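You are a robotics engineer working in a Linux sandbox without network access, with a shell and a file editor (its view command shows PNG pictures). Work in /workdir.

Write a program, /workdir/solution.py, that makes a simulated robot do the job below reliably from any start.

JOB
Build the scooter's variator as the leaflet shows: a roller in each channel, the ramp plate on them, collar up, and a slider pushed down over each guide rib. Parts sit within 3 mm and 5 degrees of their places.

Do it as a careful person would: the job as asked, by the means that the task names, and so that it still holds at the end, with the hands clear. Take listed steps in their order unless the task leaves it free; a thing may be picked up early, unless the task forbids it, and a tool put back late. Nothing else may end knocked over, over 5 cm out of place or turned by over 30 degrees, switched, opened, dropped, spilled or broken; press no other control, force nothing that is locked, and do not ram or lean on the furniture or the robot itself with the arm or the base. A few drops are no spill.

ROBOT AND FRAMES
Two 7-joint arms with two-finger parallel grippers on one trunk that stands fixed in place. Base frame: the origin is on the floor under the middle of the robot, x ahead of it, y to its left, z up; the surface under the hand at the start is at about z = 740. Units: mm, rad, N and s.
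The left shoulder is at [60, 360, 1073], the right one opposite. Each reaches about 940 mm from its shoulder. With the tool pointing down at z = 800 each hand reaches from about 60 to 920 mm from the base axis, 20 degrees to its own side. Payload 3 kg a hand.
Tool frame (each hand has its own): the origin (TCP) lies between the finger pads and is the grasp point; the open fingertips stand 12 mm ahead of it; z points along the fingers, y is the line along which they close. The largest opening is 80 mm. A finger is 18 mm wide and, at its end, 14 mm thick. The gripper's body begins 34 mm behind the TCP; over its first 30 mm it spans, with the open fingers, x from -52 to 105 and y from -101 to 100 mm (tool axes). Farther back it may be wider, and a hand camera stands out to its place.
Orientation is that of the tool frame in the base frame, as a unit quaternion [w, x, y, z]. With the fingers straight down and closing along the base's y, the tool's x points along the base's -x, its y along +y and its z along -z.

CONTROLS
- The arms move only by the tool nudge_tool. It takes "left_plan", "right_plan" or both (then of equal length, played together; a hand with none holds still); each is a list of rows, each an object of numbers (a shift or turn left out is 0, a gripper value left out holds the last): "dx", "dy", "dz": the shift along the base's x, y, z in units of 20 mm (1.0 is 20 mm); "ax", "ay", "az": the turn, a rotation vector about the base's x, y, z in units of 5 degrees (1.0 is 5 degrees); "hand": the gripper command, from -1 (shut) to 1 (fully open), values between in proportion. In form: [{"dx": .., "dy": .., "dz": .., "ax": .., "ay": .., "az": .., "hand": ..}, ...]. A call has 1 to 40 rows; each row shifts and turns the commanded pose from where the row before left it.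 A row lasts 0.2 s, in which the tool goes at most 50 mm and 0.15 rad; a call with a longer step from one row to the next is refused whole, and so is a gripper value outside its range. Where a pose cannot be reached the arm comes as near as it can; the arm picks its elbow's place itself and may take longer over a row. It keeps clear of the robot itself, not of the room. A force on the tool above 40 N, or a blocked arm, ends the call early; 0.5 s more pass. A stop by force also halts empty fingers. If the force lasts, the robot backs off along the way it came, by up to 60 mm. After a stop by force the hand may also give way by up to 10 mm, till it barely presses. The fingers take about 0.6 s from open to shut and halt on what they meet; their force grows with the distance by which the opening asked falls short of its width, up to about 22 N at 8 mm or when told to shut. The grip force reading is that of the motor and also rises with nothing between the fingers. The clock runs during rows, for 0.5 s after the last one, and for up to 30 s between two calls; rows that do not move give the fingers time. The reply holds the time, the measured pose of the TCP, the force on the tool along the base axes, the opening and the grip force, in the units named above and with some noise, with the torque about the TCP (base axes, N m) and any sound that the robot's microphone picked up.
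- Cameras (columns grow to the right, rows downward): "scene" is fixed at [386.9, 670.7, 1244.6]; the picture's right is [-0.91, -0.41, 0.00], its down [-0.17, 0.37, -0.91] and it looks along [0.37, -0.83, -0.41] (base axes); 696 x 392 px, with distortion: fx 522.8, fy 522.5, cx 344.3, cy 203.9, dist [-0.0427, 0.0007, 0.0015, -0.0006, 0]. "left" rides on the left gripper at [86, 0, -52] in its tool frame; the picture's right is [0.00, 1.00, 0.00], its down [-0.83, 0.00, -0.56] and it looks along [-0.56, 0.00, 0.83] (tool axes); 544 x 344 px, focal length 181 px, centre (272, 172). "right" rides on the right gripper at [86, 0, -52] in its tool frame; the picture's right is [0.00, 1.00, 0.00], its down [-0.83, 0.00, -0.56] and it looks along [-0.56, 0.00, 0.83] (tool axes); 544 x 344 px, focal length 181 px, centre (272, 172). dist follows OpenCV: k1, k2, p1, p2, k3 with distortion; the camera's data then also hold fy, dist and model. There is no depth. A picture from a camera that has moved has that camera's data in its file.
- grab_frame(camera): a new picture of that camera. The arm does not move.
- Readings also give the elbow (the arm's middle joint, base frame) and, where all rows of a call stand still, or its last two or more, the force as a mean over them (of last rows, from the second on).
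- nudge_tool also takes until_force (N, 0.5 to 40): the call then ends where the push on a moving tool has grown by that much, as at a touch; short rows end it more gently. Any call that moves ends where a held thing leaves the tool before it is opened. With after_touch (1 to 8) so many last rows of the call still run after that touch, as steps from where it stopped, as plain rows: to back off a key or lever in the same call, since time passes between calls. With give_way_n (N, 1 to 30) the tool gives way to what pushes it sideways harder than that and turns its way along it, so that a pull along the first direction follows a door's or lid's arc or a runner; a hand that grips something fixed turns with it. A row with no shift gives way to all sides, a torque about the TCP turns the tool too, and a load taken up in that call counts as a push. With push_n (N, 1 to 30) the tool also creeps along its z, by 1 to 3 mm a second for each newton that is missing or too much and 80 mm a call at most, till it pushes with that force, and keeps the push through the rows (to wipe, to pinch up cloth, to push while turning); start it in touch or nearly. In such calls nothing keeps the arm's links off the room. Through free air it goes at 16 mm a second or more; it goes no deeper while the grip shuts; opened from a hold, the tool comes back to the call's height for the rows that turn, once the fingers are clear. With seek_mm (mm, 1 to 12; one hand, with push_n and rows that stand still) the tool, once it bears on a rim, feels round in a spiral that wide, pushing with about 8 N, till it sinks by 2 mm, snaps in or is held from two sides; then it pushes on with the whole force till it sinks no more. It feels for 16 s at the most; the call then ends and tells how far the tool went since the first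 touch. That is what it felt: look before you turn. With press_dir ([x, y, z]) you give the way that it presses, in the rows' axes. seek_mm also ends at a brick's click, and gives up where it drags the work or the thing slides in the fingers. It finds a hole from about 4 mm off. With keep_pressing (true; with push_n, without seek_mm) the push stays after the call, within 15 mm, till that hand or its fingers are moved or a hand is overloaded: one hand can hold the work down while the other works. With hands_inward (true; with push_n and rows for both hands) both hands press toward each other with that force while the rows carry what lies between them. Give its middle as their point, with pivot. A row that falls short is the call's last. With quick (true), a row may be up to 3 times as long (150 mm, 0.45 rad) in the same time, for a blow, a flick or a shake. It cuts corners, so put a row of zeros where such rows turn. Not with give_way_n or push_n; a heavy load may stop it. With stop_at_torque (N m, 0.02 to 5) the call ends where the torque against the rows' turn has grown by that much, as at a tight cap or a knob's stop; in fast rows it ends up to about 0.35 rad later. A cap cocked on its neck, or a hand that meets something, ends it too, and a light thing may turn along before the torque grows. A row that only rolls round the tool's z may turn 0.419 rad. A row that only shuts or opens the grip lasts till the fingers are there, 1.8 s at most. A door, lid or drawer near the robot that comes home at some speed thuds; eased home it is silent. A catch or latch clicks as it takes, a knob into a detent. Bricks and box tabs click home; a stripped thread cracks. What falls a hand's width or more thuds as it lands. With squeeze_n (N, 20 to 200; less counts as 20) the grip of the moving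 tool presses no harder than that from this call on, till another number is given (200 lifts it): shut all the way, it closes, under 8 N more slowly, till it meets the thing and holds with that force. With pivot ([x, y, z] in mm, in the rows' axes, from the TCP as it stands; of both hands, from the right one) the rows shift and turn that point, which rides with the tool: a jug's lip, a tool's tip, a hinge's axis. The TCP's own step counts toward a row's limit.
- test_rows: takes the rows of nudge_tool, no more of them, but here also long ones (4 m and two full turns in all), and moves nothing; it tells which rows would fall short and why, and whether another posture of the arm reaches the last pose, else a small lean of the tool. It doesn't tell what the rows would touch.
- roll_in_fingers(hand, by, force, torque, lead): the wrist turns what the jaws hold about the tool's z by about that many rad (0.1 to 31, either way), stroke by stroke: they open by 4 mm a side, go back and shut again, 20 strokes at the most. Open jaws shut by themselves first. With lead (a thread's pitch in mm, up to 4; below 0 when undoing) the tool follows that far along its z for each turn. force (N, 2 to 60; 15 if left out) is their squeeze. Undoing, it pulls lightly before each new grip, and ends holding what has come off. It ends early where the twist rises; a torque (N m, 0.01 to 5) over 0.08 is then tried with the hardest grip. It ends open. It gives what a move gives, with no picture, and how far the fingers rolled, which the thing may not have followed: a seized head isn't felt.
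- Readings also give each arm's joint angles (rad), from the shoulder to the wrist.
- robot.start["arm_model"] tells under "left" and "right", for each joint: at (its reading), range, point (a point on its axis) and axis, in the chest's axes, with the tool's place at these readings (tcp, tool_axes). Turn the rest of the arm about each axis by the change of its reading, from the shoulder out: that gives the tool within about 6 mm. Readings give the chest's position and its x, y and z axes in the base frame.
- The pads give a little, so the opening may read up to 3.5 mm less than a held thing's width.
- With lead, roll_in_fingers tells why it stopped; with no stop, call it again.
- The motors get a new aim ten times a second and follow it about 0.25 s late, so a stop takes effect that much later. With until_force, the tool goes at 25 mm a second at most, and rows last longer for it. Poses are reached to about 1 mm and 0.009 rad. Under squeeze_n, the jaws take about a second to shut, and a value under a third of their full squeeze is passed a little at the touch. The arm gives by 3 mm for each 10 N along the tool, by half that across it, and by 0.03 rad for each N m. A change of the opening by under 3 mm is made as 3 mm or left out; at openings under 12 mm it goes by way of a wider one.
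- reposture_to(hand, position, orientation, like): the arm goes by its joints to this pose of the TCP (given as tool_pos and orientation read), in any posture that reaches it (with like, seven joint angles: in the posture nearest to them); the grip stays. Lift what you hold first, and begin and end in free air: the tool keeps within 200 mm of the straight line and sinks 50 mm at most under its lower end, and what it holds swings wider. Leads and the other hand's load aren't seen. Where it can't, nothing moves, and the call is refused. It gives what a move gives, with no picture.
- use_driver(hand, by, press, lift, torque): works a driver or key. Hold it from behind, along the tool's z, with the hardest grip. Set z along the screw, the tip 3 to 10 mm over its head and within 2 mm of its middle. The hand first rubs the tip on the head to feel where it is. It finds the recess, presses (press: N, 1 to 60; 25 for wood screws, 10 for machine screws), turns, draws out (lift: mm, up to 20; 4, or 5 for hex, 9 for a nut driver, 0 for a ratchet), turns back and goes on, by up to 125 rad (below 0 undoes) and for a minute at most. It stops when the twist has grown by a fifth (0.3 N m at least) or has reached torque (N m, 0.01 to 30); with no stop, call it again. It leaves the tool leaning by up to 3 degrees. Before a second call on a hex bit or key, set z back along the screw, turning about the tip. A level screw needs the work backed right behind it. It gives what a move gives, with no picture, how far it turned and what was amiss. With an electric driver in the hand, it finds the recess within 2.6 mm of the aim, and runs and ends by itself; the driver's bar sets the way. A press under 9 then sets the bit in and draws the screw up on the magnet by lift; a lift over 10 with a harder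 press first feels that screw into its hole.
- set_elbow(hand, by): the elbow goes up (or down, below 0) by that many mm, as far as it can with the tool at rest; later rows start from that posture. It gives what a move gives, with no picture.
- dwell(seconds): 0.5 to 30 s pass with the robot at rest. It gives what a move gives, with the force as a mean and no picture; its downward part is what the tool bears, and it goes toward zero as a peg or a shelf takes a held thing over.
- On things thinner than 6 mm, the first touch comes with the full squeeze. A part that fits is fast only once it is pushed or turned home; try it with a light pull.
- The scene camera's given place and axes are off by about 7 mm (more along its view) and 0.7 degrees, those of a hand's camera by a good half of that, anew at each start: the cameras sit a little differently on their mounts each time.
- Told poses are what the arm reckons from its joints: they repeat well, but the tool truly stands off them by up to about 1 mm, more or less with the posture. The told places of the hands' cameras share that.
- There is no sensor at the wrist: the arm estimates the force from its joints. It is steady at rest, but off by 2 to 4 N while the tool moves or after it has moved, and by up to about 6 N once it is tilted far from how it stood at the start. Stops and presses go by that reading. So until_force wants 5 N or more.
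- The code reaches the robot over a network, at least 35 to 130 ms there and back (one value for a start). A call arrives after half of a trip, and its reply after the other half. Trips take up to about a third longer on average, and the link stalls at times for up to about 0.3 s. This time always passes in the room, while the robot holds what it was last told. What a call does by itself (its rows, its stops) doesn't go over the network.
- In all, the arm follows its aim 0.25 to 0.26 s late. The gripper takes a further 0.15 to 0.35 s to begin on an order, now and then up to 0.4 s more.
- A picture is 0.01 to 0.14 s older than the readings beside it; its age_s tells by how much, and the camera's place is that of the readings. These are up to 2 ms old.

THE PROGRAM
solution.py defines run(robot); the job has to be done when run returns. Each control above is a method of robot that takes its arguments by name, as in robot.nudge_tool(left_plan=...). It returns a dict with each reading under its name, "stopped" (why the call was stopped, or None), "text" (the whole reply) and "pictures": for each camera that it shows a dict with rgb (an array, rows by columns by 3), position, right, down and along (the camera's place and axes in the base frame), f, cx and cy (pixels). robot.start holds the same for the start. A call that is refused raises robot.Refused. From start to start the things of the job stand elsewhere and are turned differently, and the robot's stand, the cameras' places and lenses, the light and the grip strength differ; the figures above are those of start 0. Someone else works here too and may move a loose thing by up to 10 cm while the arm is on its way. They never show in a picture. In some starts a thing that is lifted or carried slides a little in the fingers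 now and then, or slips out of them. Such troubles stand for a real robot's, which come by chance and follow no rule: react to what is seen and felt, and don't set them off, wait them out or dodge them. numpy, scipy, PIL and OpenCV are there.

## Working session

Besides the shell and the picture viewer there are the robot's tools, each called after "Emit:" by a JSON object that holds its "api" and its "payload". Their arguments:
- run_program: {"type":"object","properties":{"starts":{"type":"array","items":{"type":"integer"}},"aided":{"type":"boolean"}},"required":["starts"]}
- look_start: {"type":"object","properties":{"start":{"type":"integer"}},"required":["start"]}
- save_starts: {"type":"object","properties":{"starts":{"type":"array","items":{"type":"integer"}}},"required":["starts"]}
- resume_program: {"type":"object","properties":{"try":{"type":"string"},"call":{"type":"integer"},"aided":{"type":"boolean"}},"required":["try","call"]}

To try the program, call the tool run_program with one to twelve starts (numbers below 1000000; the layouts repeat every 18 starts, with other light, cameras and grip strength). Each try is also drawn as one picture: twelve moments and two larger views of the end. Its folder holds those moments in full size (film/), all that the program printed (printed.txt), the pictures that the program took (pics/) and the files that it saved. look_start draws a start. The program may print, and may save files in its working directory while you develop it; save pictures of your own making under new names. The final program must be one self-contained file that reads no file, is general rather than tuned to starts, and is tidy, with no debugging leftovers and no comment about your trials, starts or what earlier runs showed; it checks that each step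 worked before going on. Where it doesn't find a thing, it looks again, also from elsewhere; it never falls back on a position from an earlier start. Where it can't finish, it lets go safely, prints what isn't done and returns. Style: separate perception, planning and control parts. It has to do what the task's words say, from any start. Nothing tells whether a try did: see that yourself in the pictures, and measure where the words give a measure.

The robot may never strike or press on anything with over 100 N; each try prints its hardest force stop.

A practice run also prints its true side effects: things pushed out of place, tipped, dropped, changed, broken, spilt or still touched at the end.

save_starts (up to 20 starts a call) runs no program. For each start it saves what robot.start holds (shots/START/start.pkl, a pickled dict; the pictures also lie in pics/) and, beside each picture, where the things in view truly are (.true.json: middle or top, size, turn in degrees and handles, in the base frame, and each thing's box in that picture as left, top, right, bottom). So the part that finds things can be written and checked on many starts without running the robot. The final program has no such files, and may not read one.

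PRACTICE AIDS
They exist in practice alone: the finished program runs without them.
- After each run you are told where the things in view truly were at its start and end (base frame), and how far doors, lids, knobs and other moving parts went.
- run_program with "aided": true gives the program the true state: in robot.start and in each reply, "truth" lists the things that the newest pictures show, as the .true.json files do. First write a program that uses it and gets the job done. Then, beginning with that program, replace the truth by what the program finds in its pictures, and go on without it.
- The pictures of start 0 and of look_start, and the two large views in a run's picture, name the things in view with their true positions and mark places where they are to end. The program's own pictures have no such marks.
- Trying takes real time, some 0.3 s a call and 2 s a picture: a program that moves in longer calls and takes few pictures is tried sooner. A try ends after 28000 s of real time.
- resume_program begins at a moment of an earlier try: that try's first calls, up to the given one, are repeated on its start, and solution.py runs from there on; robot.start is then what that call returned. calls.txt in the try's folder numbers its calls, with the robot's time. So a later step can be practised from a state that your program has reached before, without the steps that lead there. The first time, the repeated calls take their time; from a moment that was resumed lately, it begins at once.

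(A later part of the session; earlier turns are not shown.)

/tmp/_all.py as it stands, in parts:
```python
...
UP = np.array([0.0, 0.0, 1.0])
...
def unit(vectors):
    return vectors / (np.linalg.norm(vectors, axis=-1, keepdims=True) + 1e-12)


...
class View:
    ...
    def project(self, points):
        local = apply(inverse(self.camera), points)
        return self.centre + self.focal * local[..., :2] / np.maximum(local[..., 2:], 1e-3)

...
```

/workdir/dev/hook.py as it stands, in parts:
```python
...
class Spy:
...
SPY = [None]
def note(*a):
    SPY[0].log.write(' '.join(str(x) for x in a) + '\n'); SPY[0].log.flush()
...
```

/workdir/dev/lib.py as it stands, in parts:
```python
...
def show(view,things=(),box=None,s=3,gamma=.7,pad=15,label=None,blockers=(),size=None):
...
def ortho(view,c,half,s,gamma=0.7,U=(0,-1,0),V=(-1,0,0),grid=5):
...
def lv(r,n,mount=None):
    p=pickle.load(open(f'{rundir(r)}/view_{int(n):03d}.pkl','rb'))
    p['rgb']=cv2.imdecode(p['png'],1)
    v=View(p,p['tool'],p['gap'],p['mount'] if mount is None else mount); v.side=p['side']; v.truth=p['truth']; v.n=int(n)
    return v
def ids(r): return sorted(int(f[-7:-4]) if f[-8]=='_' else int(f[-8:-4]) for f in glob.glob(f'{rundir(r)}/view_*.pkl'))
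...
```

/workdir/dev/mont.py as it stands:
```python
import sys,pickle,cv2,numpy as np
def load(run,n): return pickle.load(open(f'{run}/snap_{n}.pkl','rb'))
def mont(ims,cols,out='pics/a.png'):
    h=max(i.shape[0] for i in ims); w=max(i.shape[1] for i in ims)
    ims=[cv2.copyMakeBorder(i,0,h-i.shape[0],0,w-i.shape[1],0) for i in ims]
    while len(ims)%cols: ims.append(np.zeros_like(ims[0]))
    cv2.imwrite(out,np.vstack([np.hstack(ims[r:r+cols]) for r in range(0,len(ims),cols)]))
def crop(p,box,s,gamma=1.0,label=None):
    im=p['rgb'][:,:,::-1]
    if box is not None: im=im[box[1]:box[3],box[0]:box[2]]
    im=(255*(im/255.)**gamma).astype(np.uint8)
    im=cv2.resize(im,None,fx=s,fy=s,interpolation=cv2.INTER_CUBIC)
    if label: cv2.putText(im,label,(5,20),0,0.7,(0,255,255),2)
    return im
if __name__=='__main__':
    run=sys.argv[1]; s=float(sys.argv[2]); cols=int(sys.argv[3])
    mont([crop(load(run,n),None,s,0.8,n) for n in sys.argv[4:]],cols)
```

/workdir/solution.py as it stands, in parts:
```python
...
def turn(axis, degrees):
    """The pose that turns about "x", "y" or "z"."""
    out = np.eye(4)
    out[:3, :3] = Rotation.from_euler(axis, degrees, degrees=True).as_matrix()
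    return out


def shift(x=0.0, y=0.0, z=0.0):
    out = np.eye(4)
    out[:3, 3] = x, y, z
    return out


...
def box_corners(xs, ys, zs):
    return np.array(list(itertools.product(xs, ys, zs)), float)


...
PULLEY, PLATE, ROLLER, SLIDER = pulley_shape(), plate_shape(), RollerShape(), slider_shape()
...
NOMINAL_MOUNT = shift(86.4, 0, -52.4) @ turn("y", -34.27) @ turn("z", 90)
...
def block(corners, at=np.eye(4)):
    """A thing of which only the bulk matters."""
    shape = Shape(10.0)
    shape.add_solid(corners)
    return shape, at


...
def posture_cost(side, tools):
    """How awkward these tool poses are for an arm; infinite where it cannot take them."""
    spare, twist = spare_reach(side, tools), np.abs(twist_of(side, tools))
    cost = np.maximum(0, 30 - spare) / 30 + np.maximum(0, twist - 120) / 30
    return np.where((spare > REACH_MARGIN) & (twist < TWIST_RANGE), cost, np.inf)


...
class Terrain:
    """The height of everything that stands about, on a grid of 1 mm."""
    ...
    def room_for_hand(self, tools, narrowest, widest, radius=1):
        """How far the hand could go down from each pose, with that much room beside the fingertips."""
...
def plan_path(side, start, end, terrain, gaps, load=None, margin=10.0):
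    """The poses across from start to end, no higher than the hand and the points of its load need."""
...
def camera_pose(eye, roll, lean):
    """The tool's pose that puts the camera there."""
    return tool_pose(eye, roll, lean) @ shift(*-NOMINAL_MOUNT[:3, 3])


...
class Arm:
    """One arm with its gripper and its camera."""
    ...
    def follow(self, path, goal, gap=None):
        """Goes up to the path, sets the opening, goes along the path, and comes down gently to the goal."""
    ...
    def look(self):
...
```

```bash
cd /workdir; cat src/70_control.py src/80_job.py; cat dev/hook.py dev/hook2.py; cat dev/lib.py dev/sub.py
```

```text
# --------------------------------------------------------------------------------------
# Control
# --------------------------------------------------------------------------------------

ROW_KEYS, MOST_ROWS, ROW_TURN = ("dx", "dy", "dz", "ax", "ay", "az"), 40, 0.14


class Arm:
    """One arm with its gripper and its camera."""

    def __init__(self, robot, side):
        self.robot, self.side, self.readings = robot, side, robot.start
        self.aim, self.mount = self.pose, NOMINAL_MOUNT

    @property
    def pose(self):
        w, x, y, z = self.readings[f"{self.side}_orientation"]
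        pose = shift(*self.readings[f"{self.side}_tool_pos"])
        pose[:3, :3] = Rotation.from_quat([x, y, z, w]).as_matrix()
        return pose

    @property
    def gap(self):
        return self.readings[f"{self.side}_finger_gap"]

    @property
    def force(self):
        return np.array(self.readings[f"{self.side}_ft_force"])

    @property
    def gripping(self):
        return self.readings[f"{self.side}_finger_force"] > 6

    def rows_through(self, poses, step):
        """Rows that lead through these poses and halt at the last, which becomes the aim."""
        rows = []
        for pose in poses:
            slide, spin = pose[:3, 3] - self.aim[:3, 3], rotation_between(self.aim, pose)
            count = int(max(np.linalg.norm(slide) / step, np.linalg.norm(spin) / ROW_TURN)) + 1
            rows += [dict(zip(ROW_KEYS, np.r_[slide / 20, np.degrees(spin) / 5] / count)) for _ in range(count)]
            self.aim = pose
        return rows + [{}]

    def play(self, rows, **options):
        """Plays the rows, and tells why they were stopped if they were."""
        for first in range(0, len(rows), MOST_ROWS):
            try:
                self.readings = self.robot.nudge_tool(**{f"{self.side}_plan": rows[first:first + MOST_ROWS]}, **options)
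            except self.robot.Refused as refusal:
                self.aim = self.pose
                raise Setback(f"the {self.side} arm refused: {refusal}") from None
            if self.readings["stopped"]:
                self.aim = self.pose
                return self.readings["stopped"]
        return None

    def move(self, *poses, step=6.0, **options):
        return self.play(self.rows_through(poses, step), **options)

    def follow(self, path, goal, gap=None):
        """Goes up to the path, sets the opening, goes along the path, and comes down gently to the goal."""
        self.aim = self.pose
        rows = self.rows_through(path[:1], 20.0)
        if gap is not None and abs(gap - self.gap) > 2:
            rows += [{"hand": float(gap / 40 - 1)}, {}]
        stopped = self.play(rows + self.rows_through(path[1:], 35.0))
        for _ in range(2):
            if not stopped and not self.is_at(goal, 2.0):
                self.aim = self.pose
                stopped = self.move(goal, until_force=10)
        self.aim = self.pose
        if stopped or not self.is_at(goal, 3.0):
            raise Setback(f"the {self.side} arm did not get there ({stopped or 'out of reach'})")

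    def is_at(self, goal, tolerance):
        return (np.linalg.norm((self.pose - goal)[:3, 3]) < tolerance
                and np.linalg.norm(rotation_between(self.pose, goal)) < tolerance / 100)

    def rise(self, height, step=6.0, **options):
        return self.move(shift(z=height) @ self.aim, step=step, **options)

    def settle_at(self, goal, tolerance):
        """Comes to the goal, and hunts about it till it is that exact along the closing line."""
        bias = np.zeros(3)
        for wander in (0, 0, 0.6, -0.6, 0.3, -0.9, 0.9, -0.3):
            stopped = self.move(shift(*(bias + wander * unit(goal[:3, 0] * [1, 1, 0]))) @ goal, until_force=8)
            if stopped or not self.is_at(goal, 4.0):
                raise Setback(f"the {self.side} hand was held up ({stopped or 'out of reach'})")
            miss = (goal - self.pose)[:3, 3]
            if abs(miss @ goal[:3, 1]) <= tolerance and np.linalg.norm(miss) < 1.3:
                break
            bias = np.clip(bias + 0.6 * miss, -2, 2)
        self.aim = shift(*-miss) @ goal

    def open_to(self, gap):
        self.play([{"hand": min(gap / 40 - 1, 1.0)}, {}, {}])

    def shut(self):
        self.play([{"hand": -1.0}, {}, {}])

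    def look(self):
        self.readings = self.robot.dwell(seconds=0.5)
        picture = self.robot.grab_frame(camera=self.side)["pictures"][self.side]
        axes = np.eye(4)
        axes[:3, :3] = Rotation.from_matrix(np.transpose([picture[k] for k in ("right", "down", "along")])).as_matrix()
        return View(picture, moved_to(axes @ inverse(NOMINAL_MOUNT), self.pose[:3, 3]), self.gap, self.mount,
                    self.side)


# --------------------------------------------------------------------------------------
# The job
# --------------------------------------------------------------------------------------

PARKED = {"left": tool_pose((440, 300, 1060), 0), "right": tool_pose((440, -300, 1060), 0)}
UNSEEN_BENCH = [block(box_corners((500, 1300), (-800, 800), (700, 850)))]
SURVEY_SHIFTS = ((0, 0), (-25, 70), (15, -70))
HOVER, MOST_SETBACKS, MOST_CARRIES = 25.0, 14, 45


class Job:
    def __init__(self, robot):
        self.arms = {side: Arm(robot, side) for side in SIDES}
        self.scene, self.surveys, self.carries = None, 0, 0

    # Getting about

    def terrain(self):
        return self.scene.terrain() if self.scene else Terrain(UNSEEN_BENCH)

    def park(self, arm):
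        if apart(arm.aim[:3, 3], PARKED[arm.side][:3, 3]) > 20:
            arm.follow(plan_path(arm.side, arm.aim, PARKED[arm.side], self.terrain(), [arm.gap]), PARKED[arm.side])

    def travel(self, arm, goal, gap=None, load=None):
        """Takes one hand to the goal, with the other out of the way."""
        for other in self.arms.values():
            if other is not arm:
                self.park(other)
        arm.follow(plan_path(arm.side, arm.aim, goal, self.terrain(), [arm.gap, gap or arm.gap], load), goal, gap)

    def look_from(self, side, tool):
        self.travel(self.arms[side], tool, WIDEST)
        return self.arms[side].look()

    def busy_side(self):
        return max(SIDES, key=lambda side: self.arms[side].aim[0, 3])

    # Taking stock

    def survey(self, board):
        """Views of the whole board from in front and from behind, taken from other places each time."""
        dx, dy = SURVEY_SHIFTS[self.surveys % len(SURVEY_SHIFTS)]
        self.surveys += 1
        stations = [(board[0, 3] + x + dx, board[1, 3] + y + dy, roll, lean)
                    for x, roll, lean, ys in ((-110, 0, -20, (-190, 0, 190)), (86, 180, -25, (190, 0, -190))) for y in ys]
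        return [self.look_from(side, camera_pose((x, y, board[2, 3] + 196), roll, lean))
                for side in sorted(SIDES, key=lambda side: side != self.busy_side())
                for x, y, roll, lean in stations if (y >= 0) == (side == "left")]

    def explore(self):
        """Finds the work place, and how the cameras sit on the hands."""
        dx, dy = SURVEY_SHIFTS[self.surveys % len(SURVEY_SHIFTS)]
        views = [self.look_from(side, camera_pose((600 + dx, y + dy, 1060), 0, -15)) for side, y in zip(SIDES, (150, -150))]
        try:
            views += self.survey(find_board(views))
        except Setback:
            self.surveys += 1
            raise
        for arm in self.arms.values():
            own = [view for view in views if view.side == arm.side]
            arm.mount, support = calibrate_mount(own)
            if support < LEAST_SUPPORT:
                raise Setback(f"the {arm.side} camera does not show the fingers")
            for view in own:
                view.mount = arm.mount
        self.scene = Scene(views)
        return views

    def inspect(self):
        """Looks into the pulley from above, from both sides of its post, and checks the seats."""
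        scene, side, views = self.scene, self.busy_side(), []
        for offset in (-28, 28) if side == "right" else (28, -28):
            eye = scene.pulley[:3, 3] + (0, offset, RIM_TOP + 105)
            views.append(self.look_from(side, plan_top_view(side, self.arms[side].aim, eye, scene.terrain(), WIDEST)))
        scene.refit_pulley(views)
        scene.check_seats(views)
        return views

    def examine(self):
        """Looks closely at the parts that are known only roughly; those that are not there are forgotten."""
        scene = self.scene
        while rough := [part for part in scene.loose if not part.exact]:
            part = min(rough, key=lambda part: apart(part.pose[:3, 3], self.arms[self.busy_side()].aim[:3, 3]))
            side, tools = plan_looks(part.middle, scene.terrain(), scene.things(part),
                                     {side: arm.aim for side, arm in self.arms.items()}, WIDEST)
            views = [self.look_from(side, tool) for tool in tools]
            if not scene.refine(part, views):
                scene.loose.remove(part)
            for other in rough:
                if other is not part and scene.shown_closely(other, views):
                    scene.refine(other, views)

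    def take_stock(self):
        """Finds all the parts; if some are missing, it looks again from elsewhere."""
        for _ in SURVEY_SHIFTS:
            from_above = self.inspect() if self.scene else None
            views = self.survey(self.scene.board) if self.scene else self.explore()
            self.scene.find_loose(views)
            self.examine()
            for kind in filter(self.scene.missing, SEATS):
                from_above = from_above or self.inspect()
                self.scene.find_fallen(kind, from_above)
            if not any(map(self.scene.missing, SEATS)):
                return

    # Handling

    def pick(self, arm, leg):
        """Takes the part, and tells where it then is in the tool frame."""
        part, scene = leg.part, self.scene
        part.exact = False
        self.travel(arm, shift(z=HOVER) @ leg.picking_pose, leg.opening)
        fit = fit_shape(SHAPES[part.kind], part.pose, [arm.look()], (3, 3, 0.3, FIXED, FIXED, 4),
                        (5, 4, 3, 2, 1.5, 1.5), scene.things(part))
        if fit.support < LEAST_SUPPORT:
            raise Setback(f"the {part.kind} is no longer where it was")
        part.pose = fit.pose
        arm.settle_at(shift(z=14) @ leg.picking_pose, 0.5)
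        if arm.rise(-14, step=3, until_force=8):
            raise Setback(f"the hand touched something on its way down to the {part.kind}")
        arm.shut()
        if arm.gap < 4 or (leg.seat is not None and abs(arm.gap - leg.width) > 2.5):
            raise Setback(f"the fingers did not get hold of the {part.kind}")
        held = inverse(leg.grasp)
        held[[0, 2], 3] = (inverse(arm.pose) @ part.pose)[[0, 2], 3]
        scene.loose.remove(part)
        return held

    def aim_at_seat(self, arm, leg, held, height):
        """Brings the part over its seat and looks; gives the tool's pose for any offset of the part from there."""
        scene, kind = self.scene, leg.part.kind
        seat = SEATS[kind][leg.seat]
        tool = inverse(scene.pulley @ seat) @ leg.target @ inverse(held)
        self.travel(arm, shift(z=height) @ scene.pulley @ seat @ tool, load=load_points(kind, held))
        view = arm.look()
        scene.refit_pulley([view], [(SHAPES[kind], view.tool @ held)])
        return lambda outward=0.0, up=0.0: scene.pulley @ seat @ shift(outward, 0, up) @ tool

    def seat_roller(self, arm, leg, held):
        over = self.aim_at_seat(arm, leg, held, 14)
        arm.settle_at(over(up=5), 0.25)
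        if arm.rise(-5, step=1, until_force=8):
            raise Setback("the roller did not enter its channel")

    def seat_plate(self, arm, leg, held):
        over = self.aim_at_seat(arm, leg, held, 45)
        arm.settle_at(over(up=18), 0.4)
        if not arm.rise(-14, step=2, until_force=8):
            arm.rise(-8, step=0.7, until_force=6)
        if (arm.pose - over())[2, 3] > 3:
            raise Setback("the plate did not go down onto the rollers")

    def seat_slider(self, arm, leg, held):
        """The slider comes down a little inside of the rib, moves out onto it, and is pushed home."""
        over = self.aim_at_seat(arm, leg, held, 35)
        arm.settle_at(over(-2.5, 22), 0.4)
        if arm.rise(-11, step=1.5, until_force=8):
            raise Setback("the slider did not go over its rib")
        arm.move(shift(*(over(2.2) - over())[:3, 3]) @ arm.aim, step=1)
        arm.rise(-11.5 - 4.5, step=1)
        if (arm.pose - over())[2, 3] > 3:
            raise Setback("the slider did not go down its rib")

    def set_down(self, arm, kind, held, target):
        goal = shift(z=0.3) @ target @ inverse(held)
        self.travel(arm, shift(z=15) @ goal, load=load_points(kind, held))
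        arm.settle_at(shift(z=8) @ goal, 0.5)
        arm.rise(-8, step=1, until_force=6)
        self.scene.loose.append(Part(kind, target))

    def let_go(self, arm):
        if arm.gripping:
            arm.open_to(arm.gap + FINGER_PLAY + 0.5)
        arm.rise(30)

    def carry(self, leg):
        arm, kind = self.arms[leg.side], leg.part.kind
        held = self.pick(arm, leg)
        arm.rise(15, step=3)
        if leg.seat is None:
            self.set_down(arm, kind, held, leg.target)
            self.let_go(arm)
            return
        try:
            {"roller": self.seat_roller, "plate": self.seat_plate, "slider": self.seat_slider}[kind](arm, leg, held)
        except Setback:
            if arm.gap > 4:
                arm.rise(25, step=3)
                self.set_down(arm, kind, held, leg.part.pose @ leg.turn)
            raise
        self.let_go(arm)
        if not self.scene.check_seat(kind, leg.seat, [arm.look()]):
            self.inspect()
            if (kind, leg.seat) not in self.scene.seated:
                raise Setback(f"the {kind} does not sit in its place")

    def withdraw(self):
        """Frees the hands after a setback."""
        for arm in self.arms.values():
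            if arm.aim[2, 3] < BENCH_HEIGHT + 130:
                self.let_go(arm)

    def assemble(self):
        self.take_stock()
        scene = self.scene
        for kind in SEATS:
            if not scene.free_seats(kind):
                continue
            while scene.free_seats(kind):
                self.carries += 1
                if self.carries > MOST_CARRIES or not scene.parts(kind):
                    raise Setback(f"no {kind} is to be had")
                self.carry(plan_leg(kind, scene))
                self.examine()
            self.inspect()
            if scene.free_seats(kind):
                raise Setback(f"a {kind} does not sit in its place")

    def finish(self):
        for arm in self.arms.values():
            self.park(arm)


def run(robot):
    job = Job(robot)
    for _ in range(MOST_SETBACKS):
        try:
            job.assemble()
            print("The variator is built.")
            break
        except Setback as setback:
            print(f"Setback: {setback}.")
            job.withdraw()
    job.finish()


# ---- development only ----
import pickle, time, re
def desc(T):
    return np.round(T[:3,3],1).tolist(),np.round(Rotation.from_matrix(T[:3,:3]).as_euler('ZYX',degrees=True),1).tolist()
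class Spy:
    def __init__(s, robot):
        s._r = robot; s.start = robot.start; s.Refused = robot.Refused; s.n = 0; s.log = open('trace.txt', 'w'); s.truth = {}
    def __getattr__(s, name):
        f = getattr(s._r, name)
        def call(**kw):
            r = f(**kw); s.n += 1
            if name in ('nudge_tool',):
                for side in SIDES:
                    if side + '_plan' in kw:
                        rows = kw[side + '_plan']
                        d = [round(20 * sum(q.get(k, 0) for q in rows), 1) for k in ('dx', 'dy', 'dz')]
                        hand = [round((q['hand'] + 1) * 40, 1) for q in rows if 'hand' in q]
                        extra = [l for l in r['text'].split('\n') if not re.match(r'(time|left|right|chest|stopped|stops)[ _:]', l)]
                        s.log.write(f"  #{s.n} t{r['time']} {side[0]} n{len(rows)} d{[float(x) for x in d]} {hand or ''} { {k: v for k, v in kw.items() if 'plan' not in k} or ''} -> {r[side + '_tool_pos']} F{r[side + '_ft_force']} gap {r[side + '_finger_gap']} {r[side + '_finger_force']} {(r['stopped'] or '').split(';')[0]} {extra or ''}\n")
            if name == 'test_rows': s.log.write(f"  #{s.n} test {r['text'][:200]}\n")
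            if r.get('truth') and name == 'grab_frame': s.truth = r['truth']
            s.log.flush()
            return r
        return call
SPY = [None]
def note(*a):
    SPY[0].log.write(' '.join(str(x) for x in a) + '\n'); SPY[0].log.flush()
_look = Arm.look
def _spy_look(self):
    v = _look(self)
    n = SPY[0].n
    pickle.dump(dict(png=cv2.imencode('.png', v.rgb)[1], f=v.focal, cx=v.centre[0], cy=v.centre[1], tool=v.tool, gap=v.gap, mount=v.mount, side=self.side, truth=SPY[0].truth), open(f'view_{n:03d}.pkl', 'wb'))
    note(f'  #{n} look', self.side, np.round(v.tool[:3,3],1), 'roll %.0f lean %.0f' % (yaw_of(v.tool @ turn('y',180)), lean_of(v.tool)), 'F', self.force, 'gap', self.gap)
    return v
Arm.look = _spy_look


def _wrap(owner,name,fmt):
    f=getattr(owner,name) if owner else globals()[name]
    def g(*a,**k):
        t=time.process_time()
        try: r=f(*a,**k)
        except Setback as e:
            note('!!',name,e); raise
        dt=time.process_time()-t
        m=fmt(r,*a,**k)
        if m: note(name,m,'(%.1fs)'%dt if dt>1.5 else '')
        return r
    if owner: setattr(owner,name,g)
    else: globals()[name]=g
def _state(sc): 
    return dict(board=sc.board,pulley=sc.pulley,loose=[(p.kind,p.pose,p.exact) for p in sc.loose],seated=sc.seated)
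def _leg(l,kind,sc):
    pickle.dump(_state(sc),open(f'state_{SPY[0].n:03d}.pkl','wb'))
    return f'=== {kind} {l.side} w{l.width:.0f} aside {l.aside:.0f} from {desc(l.part.pose)} seat {l.seat} cost {l.cost:.1f} lean {lean_of(l.picking_pose):.0f}->{lean_of(l.target@l.grasp):.0f} target {np.round(l.target[:3,3])}'
_wrap(None,'plan_leg',_leg)
_wrap(None,'calibrate_mount',lambda r,v:f'{desc(inverse(NOMINAL_MOUNT)@r[0])} {r[1]:.2f}')
_wrap(Scene,'find_loose',lambda r,s,*v:str([(p.kind[0],np.round(p.pose[:3,3]).astype(int).tolist(),int(p.exact)) for p in s.loose]))
_wrap(Scene,'refine',lambda r,s,p,v:f'{p.kind} {r} {desc(p.pose)}')
_wrap(Scene,'refit_pulley',lambda r,s,*a:f'{desc(s.pulley)}')
_wrap(Scene,'fit_in_seat',lambda r,s,k,n,v:f'{k} {n} {desc(inverse(s.pulley@SEATS[k][n])@r[0].pose)} sup {r[0].support:.2f} len {r[0].length:.0f} col {r[1]:.2f}')
_wrap(Job,'pick',lambda r,s,arm,leg:f'found {desc(leg.part.pose)} held {desc(r)} plan {desc(inverse(leg.grasp))[0]}')
def _aim(r,s,arm,leg,held,h):
    v=LAST[0]; k=leg.part.kind
    f=fit_shape(SHAPES[k],v.tool@held,[v],(2,.3,2,2,6,2),frame=v.tool)
    pickle.dump(dict(held=held,kind=k,seat=leg.seat,**_state(s.scene)),open(f'held_{SPY[0].n:03d}.pkl','wb'))
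    return f'in hand {desc(inverse(v.tool)@f.pose@inverse(held)@shift(*held[:3,3]))} vs {desc(held)[0]} sup {f.support:.2f}'
_wrap(Job,'aim_at_seat',_aim)
for _n in ('assemble','withdraw','inspect','take_stock'): _wrap(Job,_n,lambda r,*a:'done')
LAST=[None]
_wrap(Arm,'look',lambda r,s:LAST.__setitem__(0,r))
_wrap(Scene,'find_fallen',lambda r,s,k,v:f'{k} {[desc(p.pose) for p in s.loose if s.in_pulley(p)]}')
MOST_SETBACKS=4
_run=run
def run(robot):
    SPY[0]=Spy(robot); t=time.time()
    _run(SPY[0])
    print('calls',SPY[0].n,'real %.0f'%(time.time()-t),'cpu %.0f'%time.process_time())
import os; os.environ["OMP_NUM_THREADS"]=os.environ["OPENBLAS_NUM_THREADS"]="1"
import glob,pickle,os,sys,json
_src=''.join(open(f).read() for f in sorted(glob.glob('/workdir/src/[0-8]*.py')))
open('/tmp/_all.py','w').write(_src)
exec(compile(_src,'/tmp/_all.py','exec'))
from mont import mont
def oldview(run,n,mount=None):
    p=pickle.load(open(f'/workdir/runs/{run}/snap_{n}.pkl','rb'))
    C=np.eye(4); C[:3,:3]=Rotation.from_matrix(np.stack([p['right'],p['down'],p['along']],1)).as_matrix()
    T=moved_to(C@inverse(NOMINAL_MOUNT),p['pose'][0])
    return View(p,T,p['gap'],NOMINAL_MOUNT if mount is None else mount)
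def show(view,things=(),box=None,s=3,gamma=.7,pad=15,label=None,blockers=(),size=None):
    pts=[seen_edges(view,sh,po,blockers if sh is not view.fingers else None)[1] for sh,po in things]
    al=np.vstack(pts) if pts else np.zeros((0,2))
    if box is None: box=np.r_[np.maximum(al.min(0)-pad,0),al.max(0)+pad].astype(int) if len(al) else [0,0,544,344]
    box=np.array(box)
    im=view.rgb[box[1]:box[3],box[0]:box[2],::-1]
    if size: s=size/max(im.shape[:2])
    im=cv2.resize((255*(im/255.)**gamma).astype(np.uint8),None,fx=s,fy=s,interpolation=cv2.INTER_CUBIC)
    for a in al: cv2.circle(im,tuple(((a-box[:2])*s).astype(int)),1,(0,0,255),-1)
    if label: cv2.putText(im,str(label),(3,14),0,0.5,(0,255,255),1)
    return im
def ortho(view,c,half,s,gamma=0.7,U=(0,-1,0),V=(-1,0,0),grid=5):
    n=int(2*half*s); g=(np.arange(n)+.5)/s-half
    X=np.array(c,float)+g[None,:,None]*np.array(U)+g[:,None,None]*np.array(V)
    im=sample(view.rgb[:,:,::-1].copy(),view.project(X),cv2.INTER_CUBIC)
    im=(255*(im/255.)**gamma).astype(np.uint8)
    for a in np.arange(-(half//grid)*grid,half+1,grid):
        for b in np.arange(-(half//grid)*grid,half+1,grid):
            cv2.circle(im,(int((a+half)*s),int((b+half)*s)),1,(0,0,255),-1)
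    return im
def desc(T):
    return np.round(T[:3,3],2).tolist(),np.round(Rotation.from_matrix(T[:3,:3]).as_euler('ZYX',degrees=True),1).tolist()
def rundir(r):
    a=str(r).split('_')
    return glob.glob(f'/workdir/runs/{int(a[0]):03d}_start'+(a[1] if len(a)>1 else '*'))[0]
def lv(r,n,mount=None):
    p=pickle.load(open(f'{rundir(r)}/view_{int(n):03d}.pkl','rb'))
    p['rgb']=cv2.imdecode(p['png'],1)
    v=View(p,p['tool'],p['gap'],p['mount'] if mount is None else mount); v.side=p['side']; v.truth=p['truth']; v.n=int(n)
    return v
def ids(r): return sorted(int(f[-7:-4]) if f[-8]=='_' else int(f[-8:-4]) for f in glob.glob(f'{rundir(r)}/view_*.pkl'))
def survey_dir(s): return f"{10 if s in (5,8) else 11 if s<10 else 12}_{s}"
def load_survey(s):
    r=survey_dir(s); truth,mounts=pickle.load(open(rundir(r)+'/state.pkl','rb'))
    V=[lv(r,n) for n in ids(r)]
    for v in V: v.mount=mounts[v.side]
    yp=max(t['centre'][1] for t in truth if 'roller' in t['name'])-205
    return V[:8],V[8:],truth,yp
def sub(p,a,b,cnt=1):
    p='/workdir/'+p
    s=open(p).read(); assert a in s,(p,a); open(p,'w').write(s.replace(a,b,cnt))
def between(p,a,b,new):
    p='/workdir/'+p
    s=open(p).read(); i=s.index(a); j=s.index(b,i) if b else len(s); open(p,'w').write(s[:i]+new+s[j:])
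```

```bash
cd /workdir; ls dev runs; cat runs/016_start3/trace.txt | tail -40; tail -5 runs/016_start3/calls.txt; cat dev/v.py
```

```text
dev:
ba.py
ba2.py
base.py
e1.py
e2.py
e3.py
e4.py
e5.py
e6.py
e7.py
e8.py
e9.py
efit.py
fitf.py
fitf2.py
fitp.py
fitp2.py
fitq.py
fits.py
geo.py
hook.py
hook2.py
lib.py
mont.py
pul.pkl
pul2.pkl
rect.py
sub.py
t.py
t10.py
t11.py
t12.py
t13.py
t14.py
t15.py
t16.py
t2.py
t3.py
t4.py
t5.py
t6.py
t7.py
t8.py
t9.py
v.py

runs:
002_start0
003_start0
004_start0
005_start0
006_start0
007_start0
008_start0
009_start5
009_start8
010_start5
010_start8
011_start0
011_start1
011_start2
011_start3
011_start4
011_start6
011_start7
011_start9
012_start10
012_start11
012_start12
012_start13
012_start14
012_start15
012_start16
012_start17
013_start11
014_start0
015_start0
016_start0
016_start3
  #144 look left [711.8  69.8 871. ] roll -0 lean -20 F [-0.5  2.2 -0.9] gap 80.1
  #145 t280.5 l n29 d[76.8, -0.4, -5.5]   -> [788.3, 69.7, 865.8] F[0.3, 0.9, -2.5] gap 80.1 0.0  
  #147 look left [788.2  69.6 865.6] roll -180 lean -25 F [ 0.2  0.9 -2.6] gap 80.1
find_loose [('p', [803, -216, 763], 1), ('r', [718, 154, 767], 1), ('r', [799, 154, 767], 1), ('r', [719, 99, 768], 1), ('r', [718, 44, 767], 1), ('r', [799, 99, 768], 1), ('r', [795, -10, 767], 0), ('s', [712, -124, 762], 1), ('s', [615, -167, 762], 1), ('s', [870, 109, 762], 1)] (6.0s)
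!! take_stock there is no place to look from
!! assemble there is no place to look from
  #148 t289.7 l n7 d[0.0, 0.0, 30.0]   -> [788.3, 69.2, 895.3] F[1.5, 0.0, -2.0] gap 80.1 0.0  
withdraw done 
  #149 t292.1 l n8 d[-89.2, -92.0, -54.5]   -> [699.5, -23.0, 841.1] F[1.1, 1.5, -1.4] gap 80.1 0.0  
  #151 look left [699.1 -23.1 841. ] roll 180 lean -15 F [ 0.5  1.2 -0.6] gap 80.1
  #152 t295.1 l n5 d[0.0, -55.7, -0.2]   -> [699.2, -78.5, 840.4] F[2.2, -0.5, 0.2] gap 80.1 0.1  
  #154 look left [699.2 -78.5 840.6] roll -180 lean -15 F [ 2.1 -0.4  0.3] gap 80.1
refit_pulley ([768.1, -50.9, 753.7], [59.8, 0.0, 0.0]) 
fit_in_seat plate 0 ([0.4, 0.1, 1.2], [-0.1, 0.2, 0.8]) sup 0.37 len 738 col 0.00 
fit_in_seat roller 0 ([0.2, -0.2, 0.2], [-2.7, 0.0, 0.9]) sup 0.34 len 104 col 0.00 
fit_in_seat roller 1 ([-0.1, 0.6, -0.0], [1.4, 0.1, -3.3]) sup 0.16 len 36 col 0.00 
fit_in_seat roller 2 ([-0.0, 1.0, -0.1], [0.3, 0.0, -4.0]) sup 0.16 len 38 col 0.00 
fit_in_seat roller 3 ([-0.0, 0.5, 0.1], [-2.5, -0.0, -0.6]) sup 0.35 len 96 col 0.00 
fit_in_seat roller 4 ([-0.2, -0.7, 0.0], [1.3, -0.0, 2.8]) sup 0.20 len 57 col 0.00 
fit_in_seat roller 5 ([-0.2, 1.1, 0.0], [0.9, 0.0, -3.1]) sup 0.19 len 56 col 0.00 
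inspect done 
  #155 t302.6 l n26 d[-2.2, 217.9, 30.1]   -> [696.9, 139.7, 870.8] F[0.2, -0.9, -0.7] gap 80.1 0.1  
  #157 look left [696.9 139.7 870.9] roll 0 lean -20 F [ 0.1 -0.9 -0.6] gap 80.1
  #158 t310.3 l n29 d[76.7, -0.3, -5.4]   -> [773.5, 139.5, 866.0] F[1.0, 0.7, -2.5] gap 80.1 0.0  
  #160 look left [773.6 139.6 865.8] roll -180 lean -25 F [ 1.   0.8 -2.5] gap 80.1
  #161 t317.7 l n28 d[-333.6, 160.4, 194.2]   -> [439.7, 299.2, 1060.2] F[0.4, 0.4, -0.1] gap 80.1 0.0  
  #162 t321.8 r n17 d[257.7, 59.4, -189.5]   -> [697.4, -241.3, 870.7] F[1.2, 0.1, 1.0] gap 80.1 0.0  
  #164 look right [ 697.5 -241.   870.7] roll -0 lean -20 F [1.2 0.  1.5] gap 80.1
  #165 t325.7 r n10 d[-0.5, 190.4, 0.0]   -> [696.5, -50.3, 870.7] F[0.7, 0.4, 0.2] gap 80.1 0.1  
  #167 look right [696.6 -50.5 870.8] roll 0 lean -20 F [0.7 0.3 0.2] gap 80.1
  #168 t333.3 r n29 d[77.0, -0.1, -5.3]   -> [773.3, -50.6, 865.5] F[1.2, -0.7, 0.7] gap 80.1 0.0  
  #170 look right [773.3 -50.7 865.4] roll 180 lean -25 F [ 1.4 -0.7  0.7] gap 80.1
  #171 t337.2 r n10 d[0.3, -189.9, 0.1]   -> [774.0, -240.7, 866.0] F[0.4, 0.4, 0.2] gap 80.1 0.0  
  #173 look right [ 773.5 -240.4  865.7] roll -180 lean -25 F [0.8 0.4 0.7] gap 80.1
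find_loose [('p', [803, -216, 763], 1), ('r', [718, 44, 767], 1), ('r', [799, 154, 767], 1), ('r', [799, 99, 768], 1), ('r', [718, 154, 767], 1), ('r', [719, 99, 768], 1), ('r', [795, -10, 763], 0), ('s', [712, -124, 762], 1), ('s', [615, -167, 762], 1), ('s', [870, 109, 762], 1)] (5.9s)
!! take_stock there is no place to look from
!! assemble there is no place to look from
  #174 t346.3 r n7 d[0.0, 0.0, 30.0]   -> [773.6, -240.4, 896.0] F[-0.1, 0.0, 0.8] gap 80.1 0.0  
withdraw done 
  #175 t352.8 r n29 d[-333.6, -59.6, 164.0]   -> [440.2, -300.0, 1059.7] F[0.2, 0.3, 0.3] gap 80.1 0.0  
171 337.2 s nudge_tool
172 338.2 s dwell
173 338.3 s grab_frame
174 346.3 s nudge_tool
175 352.8 s nudge_tool
from lib import *
r=sys.argv[1]; box=eval(sys.argv[2]); s=float(sys.argv[3]); cols=int(sys.argv[4])
mont([show(lv(r,n),[],box,s,label=n,gamma=.8) for n in sys.argv[5:]],cols,'/workdir/pics/a.png')
```

```bash
cd /workdir; grep -l "open(" dev/e*.py; tail -40 dev/e9.py; ls runs/016_start3 | head -30; grep -n "calibrate\|find_loose\|===\|!!\|STOP\|left the" runs/016_start3/trace.txt | cut -c1-260
```

```text
dev/e4.py
dev/e7.py
dev/e8.py
dev/e9.py
def run(robot):
    robot=SPY[0]=Spy(robot)
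    L,R=Arm(robot,'left'),Arm(robot,'right')
    ter=Terrain([block(box_corners((545,1200),(-700,700),(700,830)))])
    def go(a,T): a.follow(plan_path(a.side,a.aim,T,ter,[80]))
    V=[R.look()]
    go(R,tool_pose((560,-200,1000),0)); V.append(R.look())
    go(R,tool_pose((620,-250,950),40)); V.append(R.look())
    R.mount,s=calibrate_mount(V); note(s)
    out={}
    go(L,tool_pose((600,130,960),0))
    go(R,camera_pose((600,-120,1000),90,45))
    for roll,y in ((0,130),(-45,110),(-90,70),(-135,110),(-180,130)):
        go(L,tool_pose((600,130,960),roll)); L.move(tool_pose((600,y,960),roll))
        v=R.look(); out[SPY[0].n]=L.pose
        L.move(tool_pose((600,y,1010),roll))
        v=R.look(); out[SPY[0].n]=L.pose
        L.move(tool_pose((600,130,960),roll))
    pickle.dump(out,open('state.pkl','wb'))
calls.txt
film
film.png
pics
printed.txt
solution.py
state_084.pkl
trace.txt
view_004.pkl
view_008.pkl
view_011.pkl
view_014.pkl
view_018.pkl
view_022.pkl
view_026.pkl
view_030.pkl
view_033.pkl
view_036.pkl
view_040.pkl
view_043.pkl
view_046.pkl
view_049.pkl
view_052.pkl
view_055.pkl
view_058.pkl
view_061.pkl
view_065.pkl
view_069.pkl
view_073.pkl
view_076.pkl
23:calibrate_mount ([-2.0, -5.3, 0.8], [0.4, -0.3, 0.1]) 0.68 
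24:calibrate_mount ([-0.9, -4.7, -8.3], [0.3, 0.1, -0.3]) 0.88 
25:find_loose [('p', [804, -216, 763], 0), ('r', [719, 44, 768], 0), ('r', [718, 154, 768], 0), ('r', [799, 154, 768], 0), ('r', [718, 99, 768], 0), ('r', [799, 99, 767], 0), ('r', [799, 44, 767], 0), ('s', [615, -167, 762], 0), ('s', [712, -124, 762], 0), ('s
75:plan_leg === roller left w14 aside 0 from ([798.4, 44.1, 767.3], [90.2, -0.0, -0.0]) seat 3 cost 11.3 lean 10->35 target [769. -78. 804.] (4.2s)
84:  #93 t165.3 l n9 d[-30.1, -115.3, 57.0]   -> [782.9, -16.2, 855.7] F[0.8, 2.6, -1.4] gap 0.0 22.9 stopped in row 7 (left hand): the held thing left the tool 
85:!! aim_at_seat the left arm did not get there (stopped in row 7 (left hand): the held thing left the tool; the commanded pose is now the measured one)
86:!! assemble the left arm did not get there (stopped in row 7 (left hand): the held thing left the tool; the commanded pose is now the measured one)
116:find_loose [('p', [803, -216, 763], 1), ('r', [799, 99, 768], 1), ('r', [799, 154, 767], 1), ('r', [718, 154, 767], 1), ('r', [796, -10, 763], 0), ('r', [718, 44, 767], 1), ('r', [719, 99, 768], 1), ('s', [870, 109, 762], 1), ('s', [615, -167, 762], 1), ('
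117:!! take_stock there is no place to look from
118:!! assemble there is no place to look from
148:find_loose [('p', [803, -216, 763], 1), ('r', [718, 154, 767], 1), ('r', [799, 154, 767], 1), ('r', [719, 99, 768], 1), ('r', [718, 44, 767], 1), ('r', [799, 99, 768], 1), ('r', [795, -10, 767], 0), ('s', [712, -124, 762], 1), ('s', [615, -167, 762], 1), (
149:!! take_stock there is no place to look from
150:!! assemble there is no place to look from
179:find_loose [('p', [803, -216, 763], 1), ('r', [718, 44, 767], 1), ('r', [799, 154, 767], 1), ('r', [799, 99, 768], 1), ('r', [718, 154, 767], 1), ('r', [719, 99, 768], 1), ('r', [795, -10, 763], 0), ('s', [712, -124, 762], 1), ('s', [615, -167, 762], 1), (
180:!! take_stock there is no place to look from
181:!! assemble there is no place to look from
```

```bash
cd /workdir; cat > dev/e10.py <<'EOF'
def run(robot):
    robot=SPY[0]=Spy(robot)
    L=Arm(robot,'left'); L.mount=NOMINAL_MOUNT@shift(-2,-5.3,.8)@turn('z',.4)@turn('y',-.3)@turn('x',.1)
    ter=Terrain([block(box_corners((545,1200),(-700,700),(700,756))),(PULLEY,shift(769,-50,754)),block(box_corners((705,812),(30,170),(700,780)))])
    for eye,roll,lean in (((590,-50,790),0,35),((600,-50,778),0,30),((610,30,785),-28,33)):
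        g=camera_pose(eye,roll,lean)
        note(ter.room_for_hand(g[None],80,80,3),posture_cost('left',g[None]))
        L.follow(plan_path('left',L.aim,g,ter,[80],margin=5),g); L.look()
EOF
cat src/[0-8]*.py dev/hook.py dev/e10.py > solution.py
```

```text
(no output)
```

Emit:
{"api": "resume_program", "payload": {"try": "016_start3", "call": 175, "aided": true}}

```text
start 3: the program ran to its end; ended at 366 s after 10 calls; force stops 0; side effects: none; picture: runs/017_start3/film.png
truly, at the start (base frame, mm): roller weight middle [799.0, 155.0, 768.0], turned -90.0 degrees; roller weight middle [799.0, 100.0, 768.0], turned -90.0 degrees; roller weight middle [799.0, 45.0, 768.0], turned -90.0 degrees; roller weight middle [719.0, 155.0, 768.0], turned -90.0 degrees; roller weight middle [719.0, 100.0, 768.0], turned -90.0 degrees; roller weight middle [719.0, 45.0, 768.0], turned -90.0 degrees; ramp plate middle [804.0, -215.0, 771.0], turned -50.0 degrees; guide slider middle [870.0, 110.0, 762.0], turned 136.0 degrees; guide slider middle [713.0, -123.0, 762.0], turned -83.0 degrees; guide slider middle [615.0, -167.0, 762.0], turned -24.0 degrees; variator pulley middle [769.0, -50.0, 799.0], turned -90.0 degrees
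truly, at the end (base frame, mm): roller weight middle [799.0, 155.0, 768.0], turned -90.0 degrees; roller weight middle [799.0, 100.0, 768.0], turned -90.0 degrees; roller weight middle [796.0, -9.0, 763.0], turned -99.0 degrees; roller weight middle [719.0, 155.0, 768.0], turned -90.0 degrees; roller weight middle [719.0, 100.0, 768.0], turned -90.0 degrees; roller weight middle [719.0, 45.0, 768.0], turned -90.0 degrees; ramp plate middle [804.0, -215.0, 771.0], turned -50.0 degrees; guide slider middle [870.0, 110.0, 762.0], turned 136.0 degrees; guide slider middle [713.0, -123.0, 762.0], turned -83.0 degrees; guide slider middle [615.0, -167.0, 762.0], turned -24.0 degrees; variator board middle [744.0, -50.0, 780.0], turned -90.0 degrees; variator pulley middle [769.0, -50.0, 799.0], turned -90.0 degrees; variator leaflet middle [1036.0, -109.0, 873.0], turned -83.0 degrees
```

```bash
cd /workdir/dev; cat ../runs/017_start3/trace.txt | cut -c1-200; cat > t.py <<'EOF'
from lib import *
V=[lv('17',n) for n in ids('17')]
P=shift(768.4,-50.5,753.8)@turn('z',60)
ims=[]
for v in V:
    c=v.project(P[:3,3]+[0,0,25]).astype(int)
    ims.append(show(v,[],(max(0,c[0]-100),max(0,c[1]-60),c[0]+100,c[1]+60),5,label=v.n,gamma=.6))
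mont(ims,2,'/workdir/pics/a.png')
EOF
python t.py
```

```text
[24.51170379] [0.]
  #1 t357.6 l n20 d[251.0, -349.7, -263.7]   -> [691.2, -49.9, 797.0] F[0.4, 0.6, -1.0] gap 80.1 0.1  
  #3 look left [691.2 -49.9 796.9] roll 0 lean 35 F [ 0.5  0.7 -0.9] gap 80.1
[6.427964] [0.]
  #4 t360.1 l n4 d[9.8, -0.1, -21.1]   -> [701.0, -49.9, 776.4] F[1.5, 1.1, -2.9] gap 80.1 0.0  
  #6 look left [701.  -49.9 776.5] roll -0 lean 30 F [ 1.5  0.9 -3. ] gap 80.1
[-5.22140616] [0.]
  #7 t363.8 l n9 d[-1.8, 32.5, 21.9]   -> [699.6, -17.8, 798.0] F[0.8, 0.5, -2.2] gap 80.1 0.1  
  #8 t364.9 l n3 d[-0.4, 0.4, -9.9]  {'until_force': 10} -> [698.9, -17.2, 788.2] F[-0.2, -0.9, -1.0] gap 80.1 0.0  
  #10 look left [698.8 -17.2 788.2] roll -28 lean 33 F [ 0.  -1.  -0.9] gap 80.1
```

View /workdir/pics/a.png

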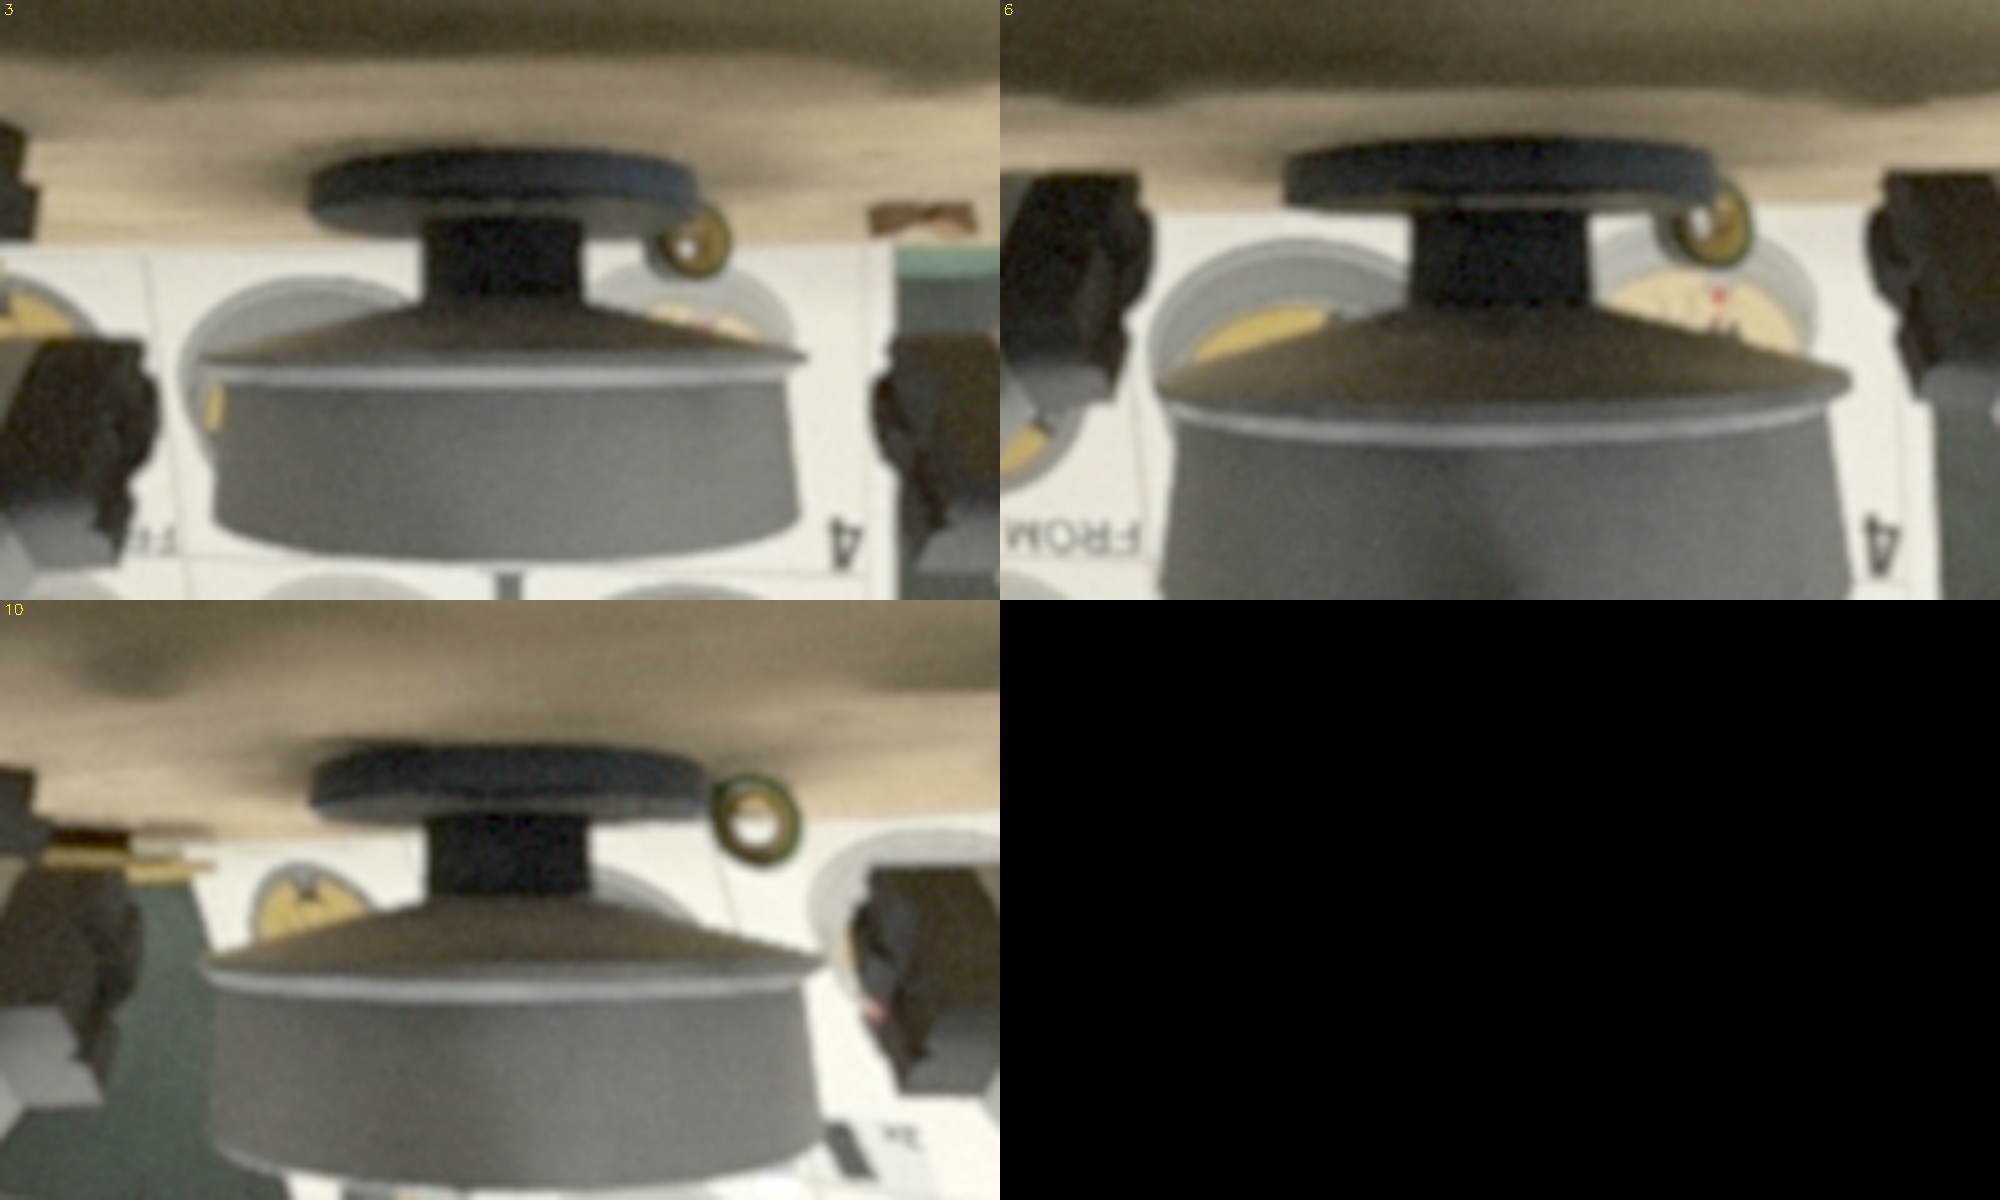

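```bash
cd /workdir/dev; cat > t.py <<'EOF'
from lib import *
V=[lv('17',n) for n in ids('17')]
P=shift(768.6,-50.3,753.8)@turn('z',60)
ims=[]
for v in V[1:]:
    d=unit((P[:3,3]-v.eye)*[1,1,0]); U=np.cross(d,UP)
    ims.append(ortho(v,P[:3,3]+[0,0,25],60,8,gamma=.55,U=U,V=(0,0,-1))[160:760])
mont(ims,1,'/workdir/pics/a.png')
EOF
python t.py
```

```text
(no output)
```

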